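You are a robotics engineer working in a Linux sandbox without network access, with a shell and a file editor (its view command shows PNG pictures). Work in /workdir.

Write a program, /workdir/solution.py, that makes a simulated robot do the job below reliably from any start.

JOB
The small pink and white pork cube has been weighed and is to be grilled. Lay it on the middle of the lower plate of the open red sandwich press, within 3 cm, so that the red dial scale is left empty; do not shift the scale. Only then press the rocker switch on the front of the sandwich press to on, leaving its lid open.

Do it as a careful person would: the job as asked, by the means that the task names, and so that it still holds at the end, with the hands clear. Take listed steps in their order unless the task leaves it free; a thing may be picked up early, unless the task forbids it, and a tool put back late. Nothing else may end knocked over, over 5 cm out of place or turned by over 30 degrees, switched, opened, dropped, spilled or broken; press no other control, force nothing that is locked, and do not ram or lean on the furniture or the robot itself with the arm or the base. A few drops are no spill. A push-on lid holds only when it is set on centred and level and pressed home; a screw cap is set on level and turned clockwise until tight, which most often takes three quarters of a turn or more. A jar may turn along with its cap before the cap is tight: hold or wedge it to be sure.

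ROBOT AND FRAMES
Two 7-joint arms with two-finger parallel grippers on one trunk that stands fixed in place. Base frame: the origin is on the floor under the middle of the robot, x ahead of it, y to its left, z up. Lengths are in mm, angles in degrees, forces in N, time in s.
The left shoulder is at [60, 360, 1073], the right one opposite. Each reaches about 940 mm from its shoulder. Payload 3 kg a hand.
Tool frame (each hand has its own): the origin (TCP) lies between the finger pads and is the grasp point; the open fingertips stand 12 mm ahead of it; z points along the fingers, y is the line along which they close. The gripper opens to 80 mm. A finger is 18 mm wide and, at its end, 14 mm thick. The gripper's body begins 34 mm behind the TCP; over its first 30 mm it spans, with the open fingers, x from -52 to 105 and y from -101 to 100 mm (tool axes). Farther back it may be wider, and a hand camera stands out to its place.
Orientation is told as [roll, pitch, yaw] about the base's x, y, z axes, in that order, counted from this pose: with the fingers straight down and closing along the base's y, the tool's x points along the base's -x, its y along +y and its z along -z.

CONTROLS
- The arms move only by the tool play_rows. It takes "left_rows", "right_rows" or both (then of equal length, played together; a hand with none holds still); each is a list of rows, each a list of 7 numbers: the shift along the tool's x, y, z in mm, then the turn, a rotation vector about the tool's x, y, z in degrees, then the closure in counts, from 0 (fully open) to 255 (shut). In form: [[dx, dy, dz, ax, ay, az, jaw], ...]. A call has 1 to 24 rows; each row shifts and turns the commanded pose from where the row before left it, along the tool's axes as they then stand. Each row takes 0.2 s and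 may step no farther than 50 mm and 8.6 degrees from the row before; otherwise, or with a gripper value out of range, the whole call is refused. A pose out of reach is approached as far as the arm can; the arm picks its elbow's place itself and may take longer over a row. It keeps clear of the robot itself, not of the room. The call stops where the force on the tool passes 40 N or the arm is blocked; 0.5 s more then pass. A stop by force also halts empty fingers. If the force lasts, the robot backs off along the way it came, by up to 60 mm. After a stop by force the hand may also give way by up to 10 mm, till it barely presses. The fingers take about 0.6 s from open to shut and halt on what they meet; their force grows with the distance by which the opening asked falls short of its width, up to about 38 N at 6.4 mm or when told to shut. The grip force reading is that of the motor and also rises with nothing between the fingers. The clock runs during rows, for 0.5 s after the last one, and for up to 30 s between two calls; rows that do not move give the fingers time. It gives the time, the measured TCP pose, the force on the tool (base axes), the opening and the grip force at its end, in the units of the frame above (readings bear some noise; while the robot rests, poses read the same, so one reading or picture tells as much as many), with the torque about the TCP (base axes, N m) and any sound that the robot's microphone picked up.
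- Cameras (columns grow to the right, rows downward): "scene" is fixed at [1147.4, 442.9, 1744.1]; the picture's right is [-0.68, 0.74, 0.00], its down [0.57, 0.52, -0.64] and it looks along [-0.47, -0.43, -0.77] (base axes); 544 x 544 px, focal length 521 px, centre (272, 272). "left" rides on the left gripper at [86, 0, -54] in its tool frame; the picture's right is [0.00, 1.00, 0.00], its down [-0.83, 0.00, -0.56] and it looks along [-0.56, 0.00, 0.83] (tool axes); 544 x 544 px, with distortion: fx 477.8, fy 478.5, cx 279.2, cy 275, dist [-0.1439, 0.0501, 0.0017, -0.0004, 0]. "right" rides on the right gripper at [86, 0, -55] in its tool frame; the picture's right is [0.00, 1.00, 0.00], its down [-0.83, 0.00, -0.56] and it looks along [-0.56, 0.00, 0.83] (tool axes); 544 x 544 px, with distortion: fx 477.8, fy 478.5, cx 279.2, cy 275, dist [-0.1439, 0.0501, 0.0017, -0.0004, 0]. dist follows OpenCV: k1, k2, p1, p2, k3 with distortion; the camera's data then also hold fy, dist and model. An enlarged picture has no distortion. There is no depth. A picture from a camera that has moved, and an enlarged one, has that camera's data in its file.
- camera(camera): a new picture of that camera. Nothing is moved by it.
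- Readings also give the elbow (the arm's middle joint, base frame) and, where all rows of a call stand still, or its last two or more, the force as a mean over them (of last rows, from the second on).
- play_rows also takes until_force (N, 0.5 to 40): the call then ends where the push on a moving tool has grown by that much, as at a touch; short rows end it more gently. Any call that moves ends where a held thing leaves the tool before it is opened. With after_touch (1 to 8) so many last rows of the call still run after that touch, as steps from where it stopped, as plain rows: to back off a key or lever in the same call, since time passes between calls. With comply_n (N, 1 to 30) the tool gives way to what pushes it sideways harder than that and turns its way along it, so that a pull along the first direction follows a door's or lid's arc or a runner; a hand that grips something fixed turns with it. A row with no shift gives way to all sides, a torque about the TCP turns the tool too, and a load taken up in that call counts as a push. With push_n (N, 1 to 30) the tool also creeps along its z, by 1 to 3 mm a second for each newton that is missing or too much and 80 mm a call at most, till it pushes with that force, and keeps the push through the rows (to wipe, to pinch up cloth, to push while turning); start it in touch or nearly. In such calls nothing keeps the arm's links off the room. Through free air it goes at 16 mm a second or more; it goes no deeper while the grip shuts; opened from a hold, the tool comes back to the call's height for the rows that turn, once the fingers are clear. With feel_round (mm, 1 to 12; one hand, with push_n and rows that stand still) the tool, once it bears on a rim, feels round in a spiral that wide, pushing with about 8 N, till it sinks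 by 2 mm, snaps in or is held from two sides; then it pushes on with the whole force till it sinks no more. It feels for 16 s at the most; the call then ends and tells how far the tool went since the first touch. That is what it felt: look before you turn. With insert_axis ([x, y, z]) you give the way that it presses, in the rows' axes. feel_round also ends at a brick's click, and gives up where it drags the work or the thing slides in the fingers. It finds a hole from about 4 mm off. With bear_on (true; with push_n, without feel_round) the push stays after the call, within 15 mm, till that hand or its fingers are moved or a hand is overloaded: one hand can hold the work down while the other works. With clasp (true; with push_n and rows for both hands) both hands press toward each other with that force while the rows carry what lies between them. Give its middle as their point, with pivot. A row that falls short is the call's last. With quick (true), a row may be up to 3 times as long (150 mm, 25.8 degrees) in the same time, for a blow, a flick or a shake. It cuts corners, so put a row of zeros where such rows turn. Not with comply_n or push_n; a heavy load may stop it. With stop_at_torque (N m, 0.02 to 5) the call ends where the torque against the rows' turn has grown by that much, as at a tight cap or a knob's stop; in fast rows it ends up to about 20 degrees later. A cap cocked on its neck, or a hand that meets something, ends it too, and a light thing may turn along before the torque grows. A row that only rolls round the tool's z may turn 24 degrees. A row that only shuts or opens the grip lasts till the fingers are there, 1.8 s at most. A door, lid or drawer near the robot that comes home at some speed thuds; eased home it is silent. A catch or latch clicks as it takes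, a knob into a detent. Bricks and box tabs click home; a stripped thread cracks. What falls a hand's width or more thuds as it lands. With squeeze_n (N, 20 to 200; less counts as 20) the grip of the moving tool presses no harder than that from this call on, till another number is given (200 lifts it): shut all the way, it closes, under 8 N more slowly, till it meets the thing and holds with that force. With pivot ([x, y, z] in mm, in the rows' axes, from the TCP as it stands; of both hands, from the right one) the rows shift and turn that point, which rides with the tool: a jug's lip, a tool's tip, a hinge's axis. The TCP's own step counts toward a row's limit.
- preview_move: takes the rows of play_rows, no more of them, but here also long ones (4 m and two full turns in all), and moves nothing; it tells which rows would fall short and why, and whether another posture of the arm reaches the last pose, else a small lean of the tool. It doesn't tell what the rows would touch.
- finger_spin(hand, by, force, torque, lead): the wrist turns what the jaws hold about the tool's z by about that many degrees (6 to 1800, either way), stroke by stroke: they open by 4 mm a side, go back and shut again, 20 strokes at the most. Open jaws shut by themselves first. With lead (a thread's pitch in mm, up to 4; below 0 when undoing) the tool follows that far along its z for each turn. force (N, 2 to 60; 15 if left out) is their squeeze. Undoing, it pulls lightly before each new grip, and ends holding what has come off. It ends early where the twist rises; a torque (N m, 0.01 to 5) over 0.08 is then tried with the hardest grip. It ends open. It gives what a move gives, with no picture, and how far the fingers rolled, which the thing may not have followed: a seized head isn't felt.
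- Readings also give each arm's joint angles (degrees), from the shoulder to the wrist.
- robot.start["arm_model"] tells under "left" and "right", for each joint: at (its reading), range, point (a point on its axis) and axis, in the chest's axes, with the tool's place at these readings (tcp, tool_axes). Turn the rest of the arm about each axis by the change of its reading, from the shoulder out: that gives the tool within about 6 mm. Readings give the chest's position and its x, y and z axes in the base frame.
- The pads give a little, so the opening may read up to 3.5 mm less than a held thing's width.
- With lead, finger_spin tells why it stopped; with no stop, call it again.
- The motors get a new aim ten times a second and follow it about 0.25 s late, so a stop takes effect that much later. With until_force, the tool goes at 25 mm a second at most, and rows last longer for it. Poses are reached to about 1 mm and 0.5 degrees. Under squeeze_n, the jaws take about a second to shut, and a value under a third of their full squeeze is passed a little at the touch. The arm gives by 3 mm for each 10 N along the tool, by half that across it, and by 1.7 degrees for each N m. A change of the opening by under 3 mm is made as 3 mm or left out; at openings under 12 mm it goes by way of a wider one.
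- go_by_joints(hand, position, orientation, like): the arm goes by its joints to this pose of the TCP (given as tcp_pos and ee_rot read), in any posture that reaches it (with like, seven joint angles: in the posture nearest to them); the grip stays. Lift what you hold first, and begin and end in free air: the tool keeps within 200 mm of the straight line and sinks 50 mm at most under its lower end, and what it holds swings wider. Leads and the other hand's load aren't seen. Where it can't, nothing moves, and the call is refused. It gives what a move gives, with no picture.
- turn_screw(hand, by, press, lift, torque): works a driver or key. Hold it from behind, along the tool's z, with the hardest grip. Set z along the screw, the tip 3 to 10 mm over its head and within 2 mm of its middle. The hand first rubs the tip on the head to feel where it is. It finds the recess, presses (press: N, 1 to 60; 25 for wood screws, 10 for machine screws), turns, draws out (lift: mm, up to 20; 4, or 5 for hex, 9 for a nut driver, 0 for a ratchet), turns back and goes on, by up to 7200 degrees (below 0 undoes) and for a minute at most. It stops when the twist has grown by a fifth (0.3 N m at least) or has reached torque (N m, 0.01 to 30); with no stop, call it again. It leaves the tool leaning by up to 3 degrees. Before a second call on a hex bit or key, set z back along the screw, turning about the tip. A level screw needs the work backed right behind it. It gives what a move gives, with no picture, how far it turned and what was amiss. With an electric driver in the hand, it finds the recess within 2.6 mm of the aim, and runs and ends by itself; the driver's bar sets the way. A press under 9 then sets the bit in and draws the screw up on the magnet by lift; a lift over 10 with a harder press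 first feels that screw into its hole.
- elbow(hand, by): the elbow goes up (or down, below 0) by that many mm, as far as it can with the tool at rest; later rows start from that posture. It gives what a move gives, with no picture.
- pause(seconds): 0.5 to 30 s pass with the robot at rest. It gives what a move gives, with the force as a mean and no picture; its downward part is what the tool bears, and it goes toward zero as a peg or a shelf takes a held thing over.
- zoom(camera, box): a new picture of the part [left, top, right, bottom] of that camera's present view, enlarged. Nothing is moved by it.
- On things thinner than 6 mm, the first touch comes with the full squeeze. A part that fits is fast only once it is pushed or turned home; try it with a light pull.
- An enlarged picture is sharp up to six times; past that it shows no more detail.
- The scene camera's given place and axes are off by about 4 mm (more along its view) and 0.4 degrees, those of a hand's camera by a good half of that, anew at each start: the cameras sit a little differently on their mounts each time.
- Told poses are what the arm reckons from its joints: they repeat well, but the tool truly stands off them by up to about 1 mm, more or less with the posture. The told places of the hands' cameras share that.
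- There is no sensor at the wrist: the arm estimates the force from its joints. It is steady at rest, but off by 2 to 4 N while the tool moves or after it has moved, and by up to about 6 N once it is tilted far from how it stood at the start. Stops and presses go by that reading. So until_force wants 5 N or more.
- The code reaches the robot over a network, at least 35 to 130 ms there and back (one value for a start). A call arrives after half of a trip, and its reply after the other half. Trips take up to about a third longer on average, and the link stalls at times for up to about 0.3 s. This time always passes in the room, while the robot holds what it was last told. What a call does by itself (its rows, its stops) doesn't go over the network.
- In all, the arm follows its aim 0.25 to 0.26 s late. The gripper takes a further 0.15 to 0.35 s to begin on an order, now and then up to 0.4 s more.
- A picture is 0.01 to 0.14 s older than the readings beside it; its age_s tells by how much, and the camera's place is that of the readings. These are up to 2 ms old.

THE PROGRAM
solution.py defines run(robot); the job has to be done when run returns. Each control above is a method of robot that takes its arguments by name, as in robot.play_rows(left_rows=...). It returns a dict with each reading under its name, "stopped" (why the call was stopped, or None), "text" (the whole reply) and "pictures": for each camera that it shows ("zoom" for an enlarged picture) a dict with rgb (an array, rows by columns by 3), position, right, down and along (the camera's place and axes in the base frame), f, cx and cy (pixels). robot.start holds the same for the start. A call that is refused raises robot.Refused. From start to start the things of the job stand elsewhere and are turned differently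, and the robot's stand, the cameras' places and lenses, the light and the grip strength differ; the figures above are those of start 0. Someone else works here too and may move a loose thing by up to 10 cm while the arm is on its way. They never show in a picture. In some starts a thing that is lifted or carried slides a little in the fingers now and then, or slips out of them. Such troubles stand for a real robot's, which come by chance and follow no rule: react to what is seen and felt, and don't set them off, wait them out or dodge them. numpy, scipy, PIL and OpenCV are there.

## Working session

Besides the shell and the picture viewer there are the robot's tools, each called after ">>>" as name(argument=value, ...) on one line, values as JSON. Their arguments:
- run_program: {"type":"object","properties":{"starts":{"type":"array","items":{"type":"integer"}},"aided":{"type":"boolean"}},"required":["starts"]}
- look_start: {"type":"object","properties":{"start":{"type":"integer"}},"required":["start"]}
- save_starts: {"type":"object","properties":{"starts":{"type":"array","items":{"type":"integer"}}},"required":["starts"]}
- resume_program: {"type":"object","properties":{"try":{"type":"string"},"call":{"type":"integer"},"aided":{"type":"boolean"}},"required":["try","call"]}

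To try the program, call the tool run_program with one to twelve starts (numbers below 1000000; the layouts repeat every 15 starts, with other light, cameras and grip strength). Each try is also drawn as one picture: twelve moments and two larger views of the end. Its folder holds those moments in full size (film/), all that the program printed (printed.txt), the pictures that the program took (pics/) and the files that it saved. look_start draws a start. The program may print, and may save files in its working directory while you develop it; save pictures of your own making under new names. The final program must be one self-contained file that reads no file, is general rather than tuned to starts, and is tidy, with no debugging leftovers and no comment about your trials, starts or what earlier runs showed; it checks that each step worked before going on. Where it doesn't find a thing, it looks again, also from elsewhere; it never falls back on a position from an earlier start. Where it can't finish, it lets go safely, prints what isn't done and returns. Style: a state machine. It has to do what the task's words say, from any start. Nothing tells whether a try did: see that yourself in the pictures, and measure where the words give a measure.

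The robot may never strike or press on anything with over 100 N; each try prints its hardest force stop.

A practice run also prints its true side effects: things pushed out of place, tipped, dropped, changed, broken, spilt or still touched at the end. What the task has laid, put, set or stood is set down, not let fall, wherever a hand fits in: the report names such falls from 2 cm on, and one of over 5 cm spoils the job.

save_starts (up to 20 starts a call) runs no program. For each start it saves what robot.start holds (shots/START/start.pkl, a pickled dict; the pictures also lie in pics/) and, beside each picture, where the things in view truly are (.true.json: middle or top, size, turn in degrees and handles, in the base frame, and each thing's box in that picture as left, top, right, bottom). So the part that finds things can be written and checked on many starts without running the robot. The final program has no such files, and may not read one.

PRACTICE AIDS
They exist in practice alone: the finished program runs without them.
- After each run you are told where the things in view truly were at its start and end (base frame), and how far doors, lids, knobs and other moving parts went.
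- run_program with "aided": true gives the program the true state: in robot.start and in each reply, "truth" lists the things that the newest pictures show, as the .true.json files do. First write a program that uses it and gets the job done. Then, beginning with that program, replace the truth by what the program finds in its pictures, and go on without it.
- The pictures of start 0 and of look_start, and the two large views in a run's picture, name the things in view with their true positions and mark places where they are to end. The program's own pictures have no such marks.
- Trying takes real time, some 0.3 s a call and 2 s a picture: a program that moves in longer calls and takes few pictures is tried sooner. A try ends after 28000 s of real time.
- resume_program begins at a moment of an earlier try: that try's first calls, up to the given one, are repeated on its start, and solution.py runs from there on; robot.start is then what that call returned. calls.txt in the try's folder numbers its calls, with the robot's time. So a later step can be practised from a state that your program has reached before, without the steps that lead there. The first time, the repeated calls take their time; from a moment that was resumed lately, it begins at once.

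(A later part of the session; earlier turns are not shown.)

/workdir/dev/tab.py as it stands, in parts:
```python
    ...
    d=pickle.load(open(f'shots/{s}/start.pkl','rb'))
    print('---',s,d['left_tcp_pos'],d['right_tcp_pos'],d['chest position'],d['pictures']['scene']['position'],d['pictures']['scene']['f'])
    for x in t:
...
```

```bash
cd /workdir; cat > dev/cam.py <<'E'
import pickle,numpy as np,cv2
from scipy.spatial.transform import Rotation as Rot
R0=np.diag([-1.,1,-1])
def rpy2R(r): return Rot.from_euler('xyz',r,degrees=True).as_matrix()@R0
def load(f): return pickle.load(open(f,'rb'))
def KD(p): return np.array([[p['f'],0,p['cx']],[0,p.get('fy',p['f']),p['cy']],[0,0,1.]]),np.array(p.get('dist',np.zeros(5)),float)
def proj(p,P):
    P=np.asarray(P,float).reshape(-1,3); A=np.array([p['right'],p['down'],p['along']]); c=(P-p['position'])@A.T
    K,D=KD(p); return cv2.projectPoints(c,np.zeros(3),np.zeros(3),K,D)[0].reshape(-1,2)
def ray(p,uv):
    K,D=KD(p); n=cv2.undistortPoints(np.asarray(uv,float).reshape(-1,1,2),K,D).reshape(-1,2)
    return np.c_[n,np.ones(len(n))]@np.array([p['right'],p['down'],p['along']])
def ortho(p,o,ex,ey,xr,yr,s=3,grid=10):
    xs=np.arange(xr[0],xr[1],1/s); ys=np.arange(yr[0],yr[1],1/s)
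    X,Y=np.meshgrid(xs,ys); P=np.array(o,float)+X[...,None]*np.array(ex,float)+Y[...,None]*np.array(ey,float)
    uv=proj(p,P).reshape(*X.shape,2).astype(np.float32)
    im=cv2.remap(p['rgb'][:,:,::-1].copy(),uv[...,0],uv[...,1],cv2.INTER_CUBIC)
    if grid:
        ov=im.copy()
        for x in range(int(np.ceil(xr[0]/grid))*grid,xr[1],grid):
            u=int((x-xr[0])*s); cv2.line(ov,(u,0),(u,im.shape[0]),(0,255,0) if x%(5*grid) else (0,0,255),1)
        for y in range(int(np.ceil(yr[0]/grid))*grid,yr[1],grid):
            v=int((y-yr[0])*s); cv2.line(ov,(0,v),(im.shape[1],v),(0,255,0) if y%(5*grid) else (0,0,255),1)
        im=cv2.addWeighted(im,.75,ov,.25,0)
        for x in range(int(np.ceil(xr[0]/grid/5))*grid*5,xr[1],grid*5): cv2.putText(im,str(x),(int((x-xr[0])*s),12),0,.45,(0,255,255),1)
        for y in range(int(np.ceil(yr[0]/grid/5))*grid*5,yr[1],grid*5): cv2.putText(im,str(y),(0,int((y-yr[0])*s)),0,.45,(0,255,255),1)
    return im
E
cat > dev/t.py <<'E'
from cam import *
d='runs/003_start0/'
ims=[]
for n,ax in (('prof',0),('front',1)):
    k=load(d+n+'.pkl'); st=k['state']; R=rpy2R(st['right_ee_rot']); print(st['right_joint angles'])
    ims.append(ortho(k['pic'],st['right_tcp_pos'],R[:,ax],R[:,2],(-130,140),(-290,30),3))
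cv2.imwrite('dev/v.png',np.hstack(ims))
ims=[]
k=load(d+'prof_z.pkl'); st=k['state']; R=rpy2R(st['right_ee_rot'])
ims.append(ortho(k['pic'],st['right_tcp_pos'],R[:,0],R[:,2],(-70,120),(-110,25),5))
k=load(d+'front_shut_z.pkl'); st=k['state']; R=rpy2R(st['right_ee_rot'])
ims.append(ortho(k['pic'],st['right_tcp_pos'],R[:,1],R[:,2],(-60,60),(-110,25),5))
cv2.imwrite('dev/v2.png',np.hstack(ims))
ims=[load(d+n+'.pkl')['pic']['rgb'][::-1,::-1,::-1] for n in 'room_l room_l2 scale_side room_r scale_top sw_off sw_off_z sw_near sw_touch sw_on sw_on_z scene_on'.split()]
ims=[cv2.resize(i,(544,544)) for i in ims]
cv2.imwrite('dev/v3.jpg',np.vstack([np.hstack(ims[i:i+4]) for i in (0,4,8)]))
E
PYTHONPATH=dev python3 dev/t.py
```

```text
Traceback (most recent call last):
  File "/workdir/dev/t.py", line 1, in <module>
    from cam import *
  File "/workdir/dev/cam.py", line 1, in <module>
    import pickle,numpy as np,cv2
ModuleNotFoundError: No module named 'cv2'
```

View /workdir/dev/v.png

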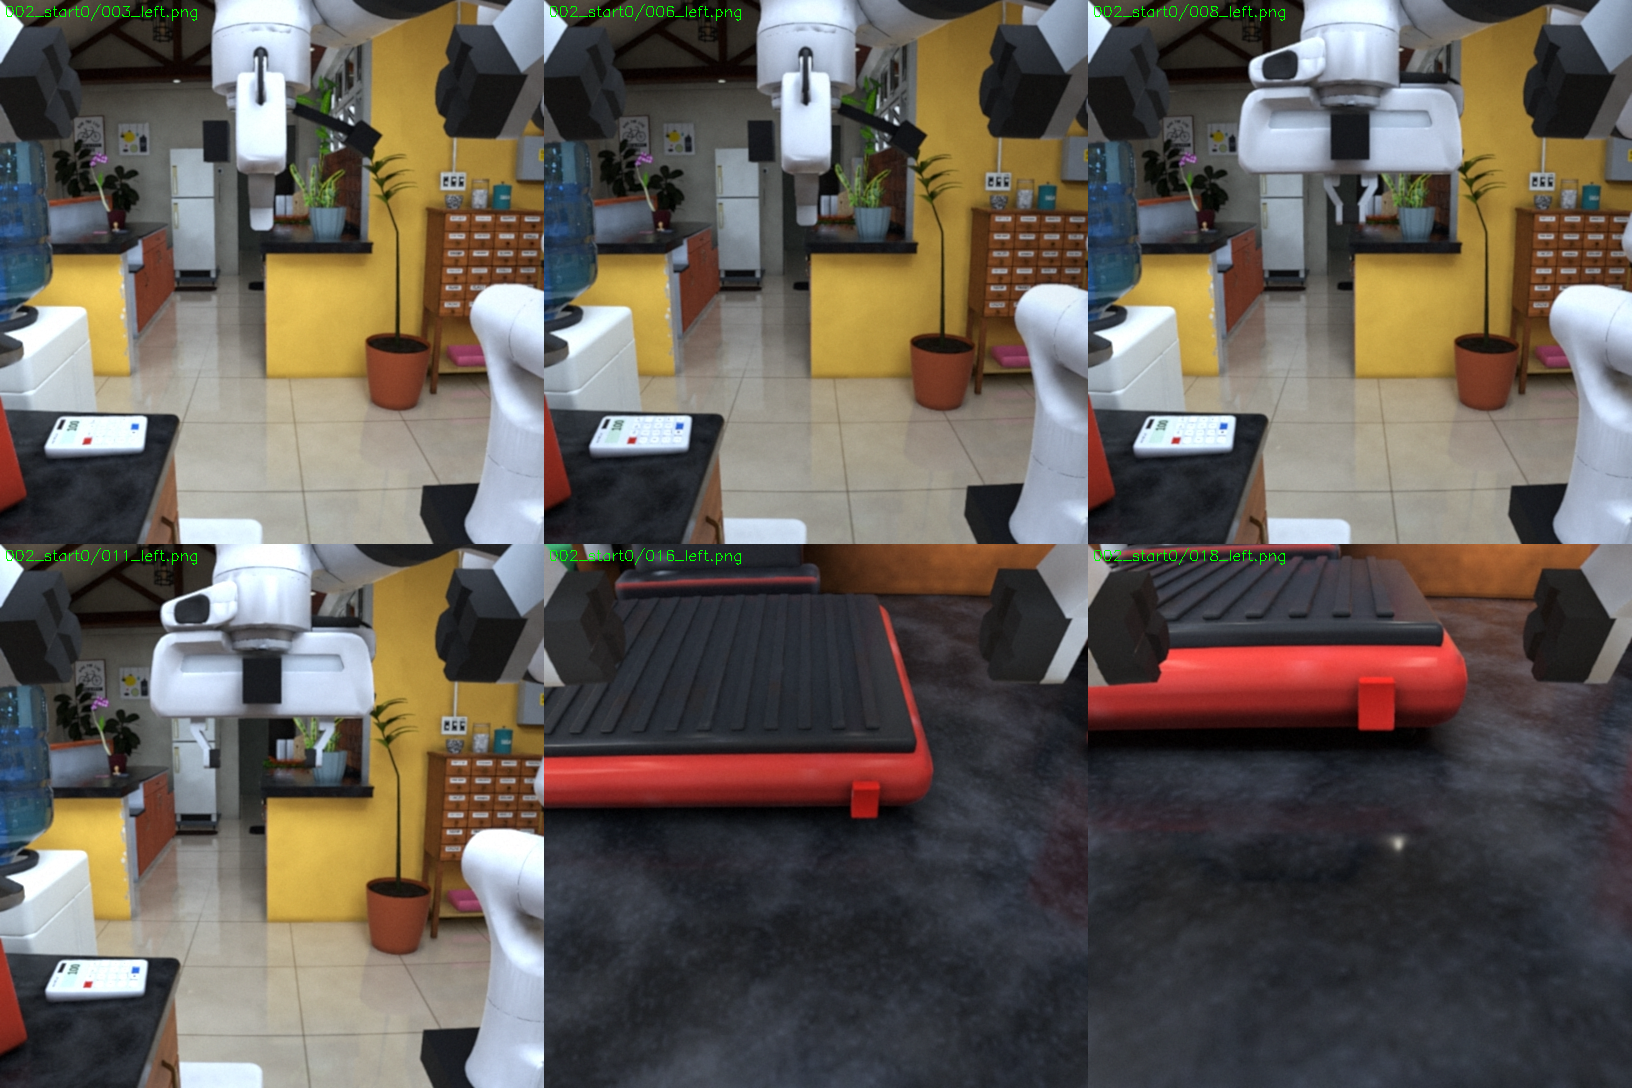

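View /workdir/dev/v2.png

```text
The path /workdir/dev/v2.png does not exist. Please provide a valid path.
```

View /workdir/dev/v3.jpg

```text
The path /workdir/dev/v3.jpg does not exist. Please provide a valid path.
```

```bash
cd /workdir; python3 dev/t.py
```

```text
[9.9, -25.1, 9.8, 120.6, 4.2, 84.3, 18.4]
[25.3, -24.7, -2.3, 120.5, -1.0, 84.2, -67.1]
```

View /workdir/dev/v.png

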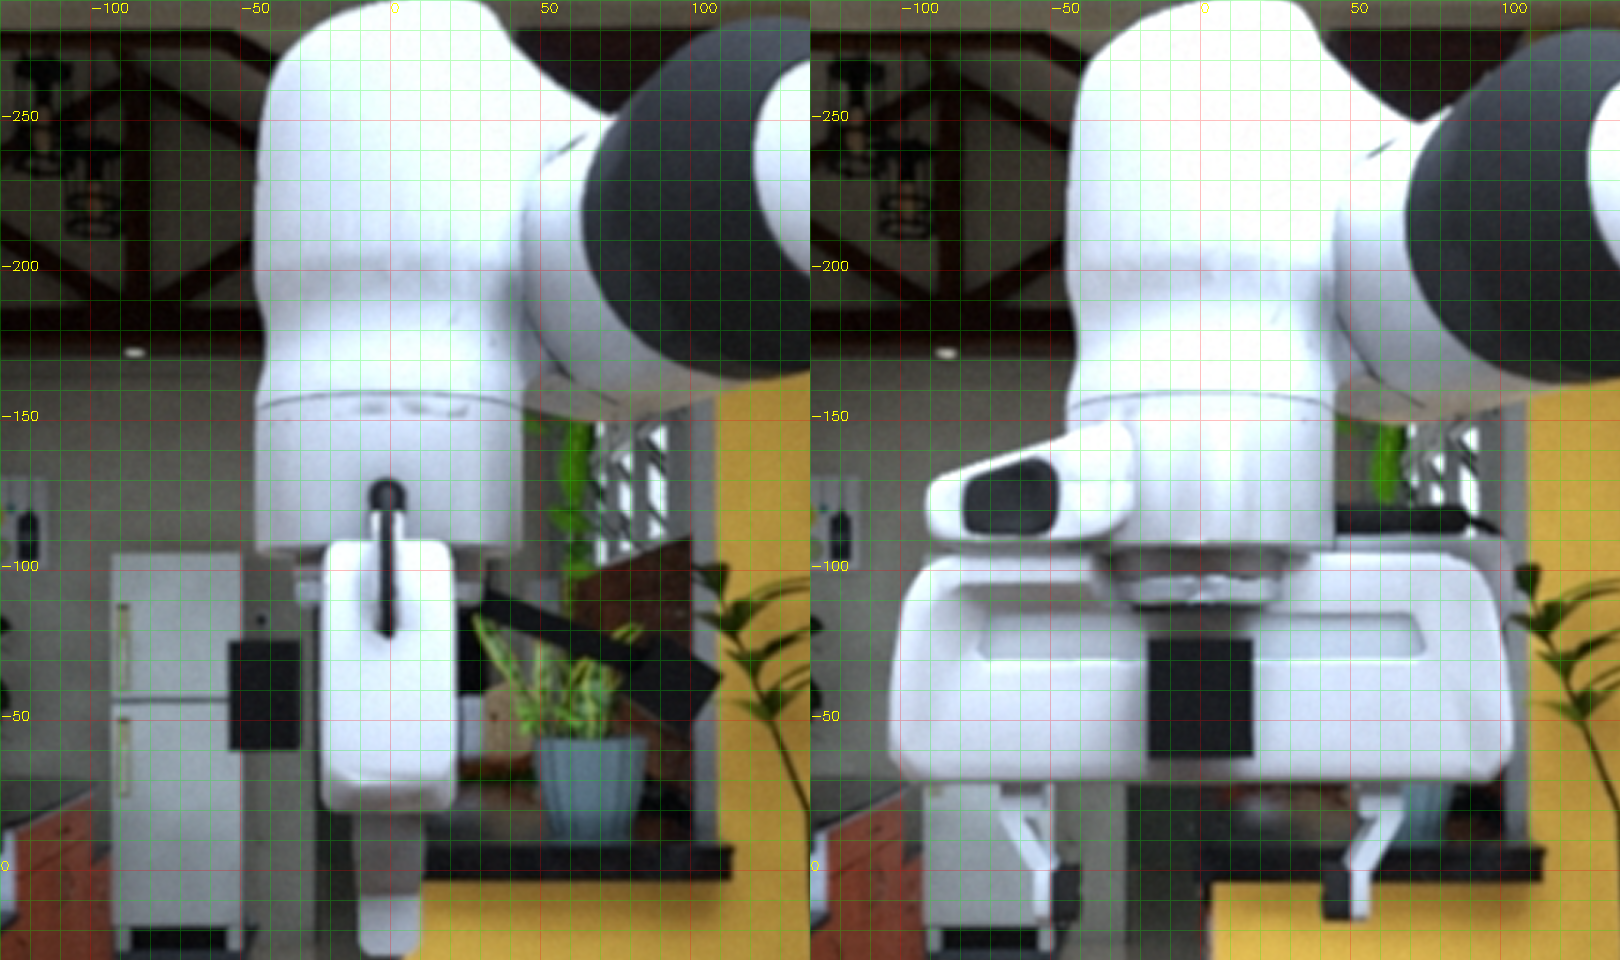

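View /workdir/dev/v2.png

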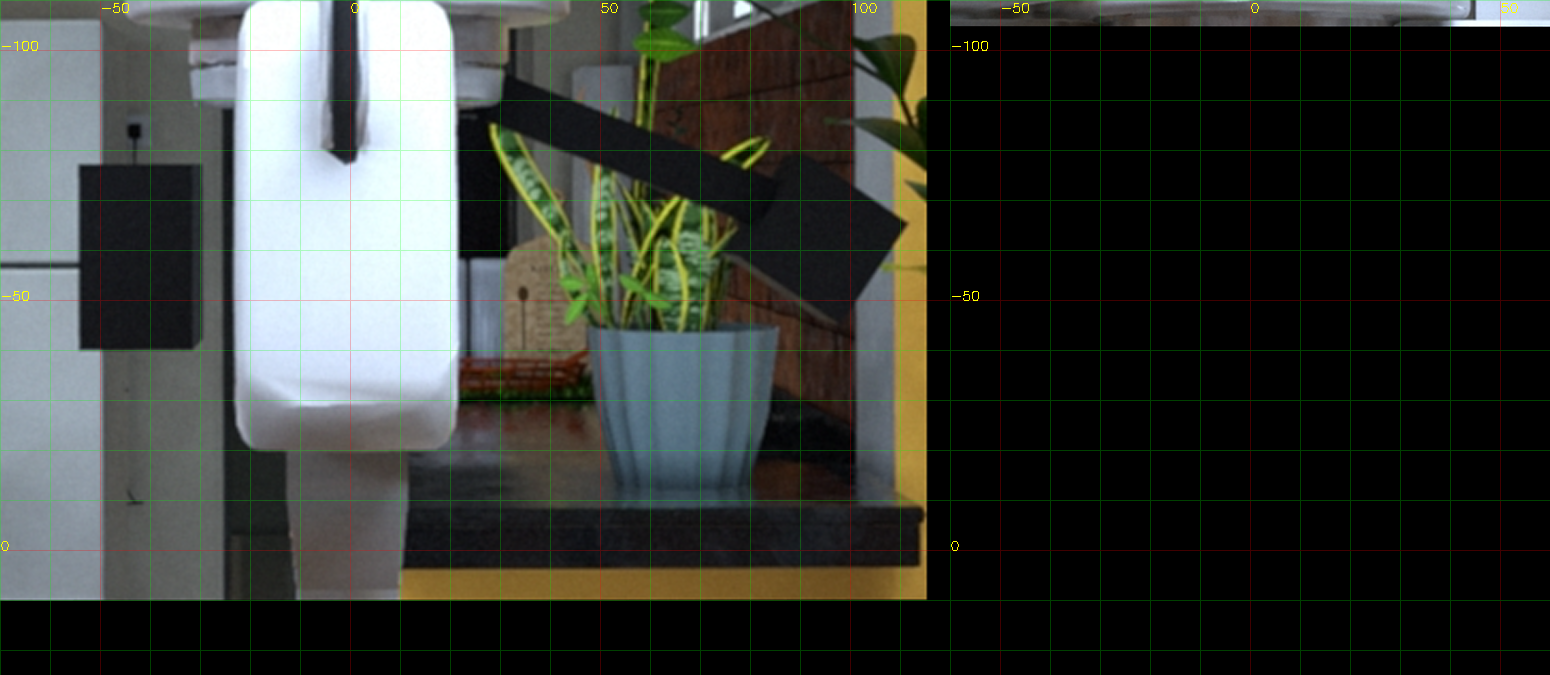

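View /workdir/dev/v3.jpg

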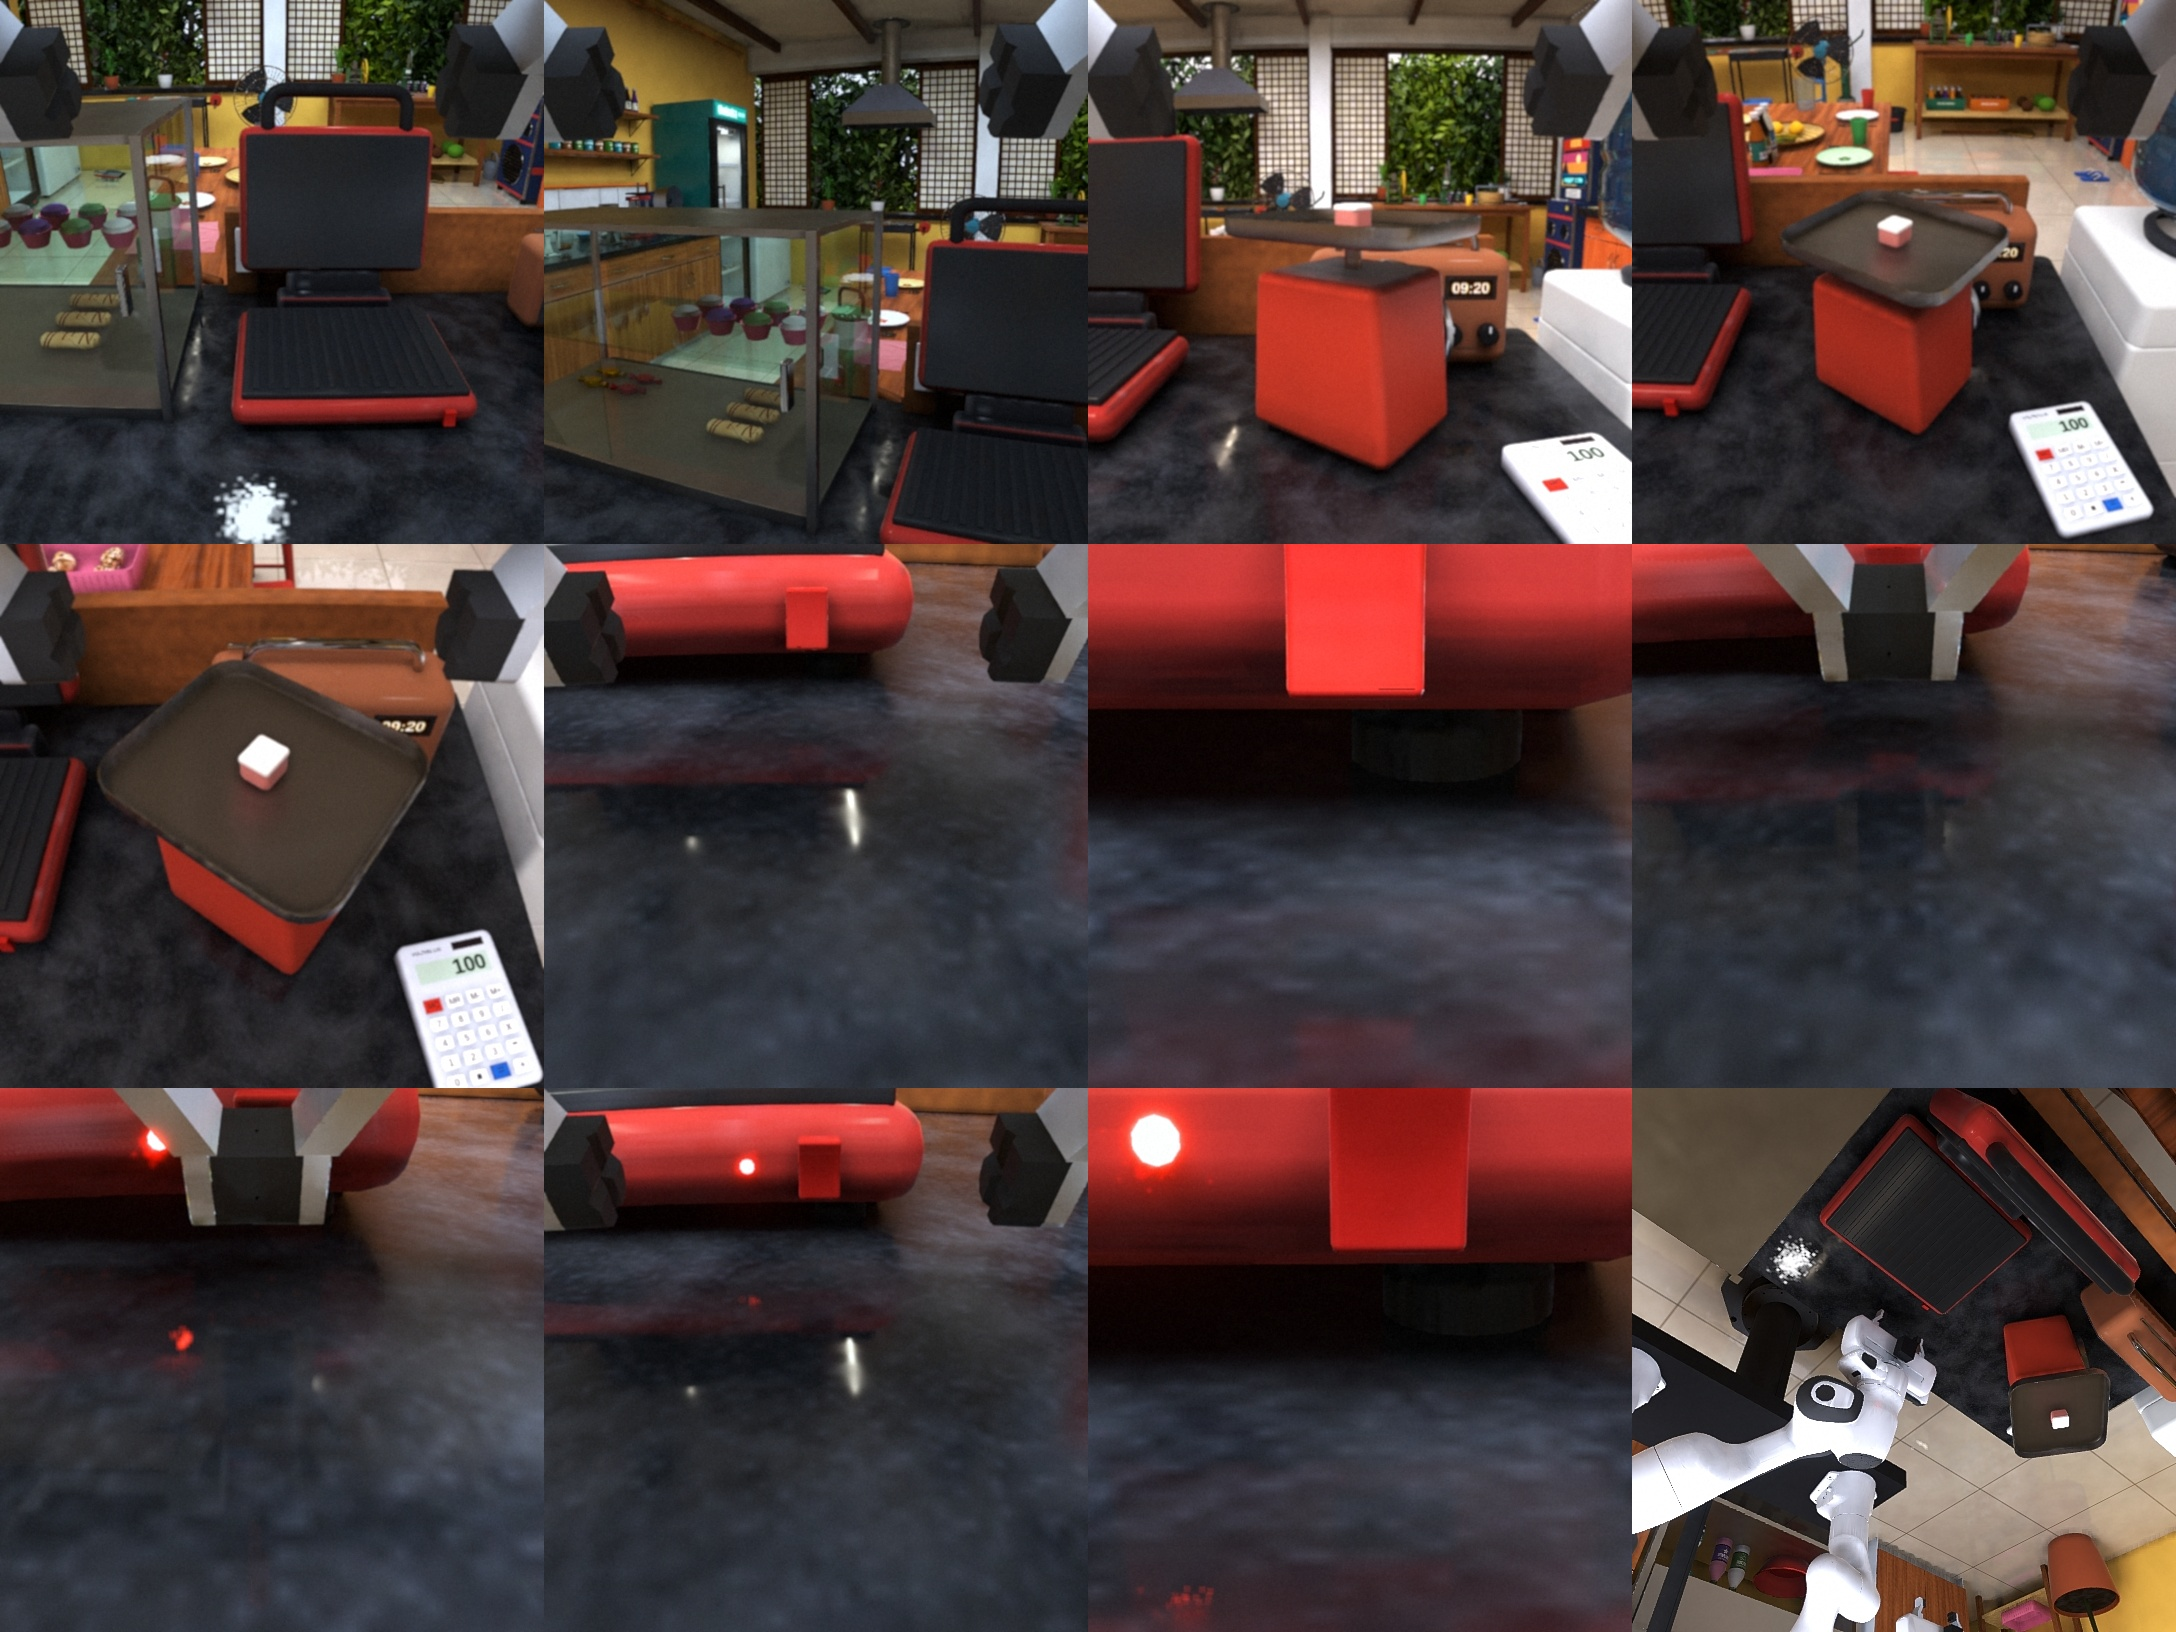

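```bash
cd /workdir; cat > dev/t.py <<'E'
from cam import *
d='runs/003_start0/'
a=np.radians(-36); ex=[np.cos(a),np.sin(a),0]; ey=[-np.sin(a),np.cos(a),0]
ims=[]
for n in ('scale_top','room_r'):
    k=load(d+n+'.pkl')
    ims.append(ortho(k['pic'],[844,-229,1092],ex,ey,(-130,130),(-130,130),2.5))
k=load(d+'scale_side.pkl')
ims.append(ortho(k['pic'],[844,-229,1081],[0,-1,0],[0,0,-1],(-130,130),(-40,220),2.5))
cv2.imwrite('dev/v.png',np.hstack(ims))
ims=[]
s=load('shots/6/start.pkl')['pictures']
for z in (938,920):
    ims.append(ortho(s['left'],[839,190,z],[0,1,0],[1,0,0],(-190,190),(-150,150),2.5))
cv2.imwrite('dev/v2.png',np.hstack(ims))
# triangulation helper
def tri(obs):
    A=np.zeros((3,3));b=np.zeros(3)
    for p,uv in obs:
        r=ray(p,uv)[0]; r/=np.linalg.norm(r); M=np.eye(3)-np.outer(r,r); A+=M; b+=M@p['position']
    return np.linalg.solve(A,b)
def onz(p,uv,z):
    r=ray(p,uv)[0]; return p['position']+r*(z-p['position'][2])/r[2]
def onx(p,uv,x):
    r=ray(p,uv)[0]; return p['position']+r*(x-p['position'][0])/r[0]
F=lambda u,v:(543-u,543-v)
L=load(d+'room_l.pkl')['pic'];L2=load(d+'room_l2.pkl')['pic'];RR=load(d+'room_r.pkl')['pic'];ST=load(d+'scale_top.pkl')['pic'];SS=load(d+'scale_side.pkl')['pic']
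c=onz(L,F(170,420),880);print('case corner',c,onz(L2,F(815-544,527),880),'top',onx(L2,F(817-544,231),c[0]),'back',onz(L,F(203,288),880))
print('lid top',onx(L,F(243,128),1070),onx(L,F(430,128),1070),onx(L,F(340,85),1090))
print('radio',onz(RR,F(2025-1632,310),880),'radio left',onz(L,F(512,322),880), onx(RR,F(2025-1632,207),1010))
s0=load('shots/0/start.pkl')['pictures']
print('counter edge',onz(s0['right'],(270,115),880),onz(s0['right'],(0,122),880),onz(s0['right'],(110,488),880),'radio',onz(s0['right'],(135,427),880))
print('calc',onz(s0['right'],(30,180),880),onz(s0['right'],(130,162),880))
print('flour',onz(s0['left'],(267,187),880))
print('back board',onz(L,F(480,292),880),onx(L,F(480,210),1180))
o=load(d+'sw_off.pkl')['pic']
for uv in ((787,590),(827,590),(787,648),(828,648)): print('sw',onx(o,F(uv[0]-544,uv[1]-544),766))
o=load(d+'sw_on.pkl')['pic']; print('lamp',onx(o,F(747-544,1166-1088),776))
E
python3 dev/t.py
```

```text
case corner [791.45333943 366.11675901 880.        ] [799.93428781 365.39334861 880.        ] top [ 791.45333943  362.48147271 1225.71583316] back [1140.81751575  363.59955722  880.        ]
lid top [1070.          280.37067523 1186.19317797] [ 1.07000000e+03 -7.64516696e-01  1.18974001e+03] [1090.          136.56755973 1247.18246071]
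radio [ 996.18564818 -432.40902454  880.        ] radio left [1015.35611809 -175.29603813  880.        ] [1010.         -412.094427   1047.38077577]
counter edge [ 588.71434681 -254.16410567  880.        ] [ 587.94516254 -498.97389445  880.        ] [1166.13588685 -517.80378208  880.        ] radio [1008.84564899 -446.15911866  880.        ]
calc [ 645.25636532 -485.50210431  880.        ] [ 630.10400943 -383.64847973  880.        ]
flour [657.14421174 260.8051809  880.        ]
back board [1123.01772108 -161.88798544  880.        ] [1180.         -156.95080353 1023.90201151]
sw [766.          37.19173568 916.8734945 ]
sw [766.          24.06917295 916.85732087]
sw [766.          37.62159645 897.45744427]
sw [766.          23.35560771 897.4482105 ]
lamp [776.          53.15805453 906.62414125]
```

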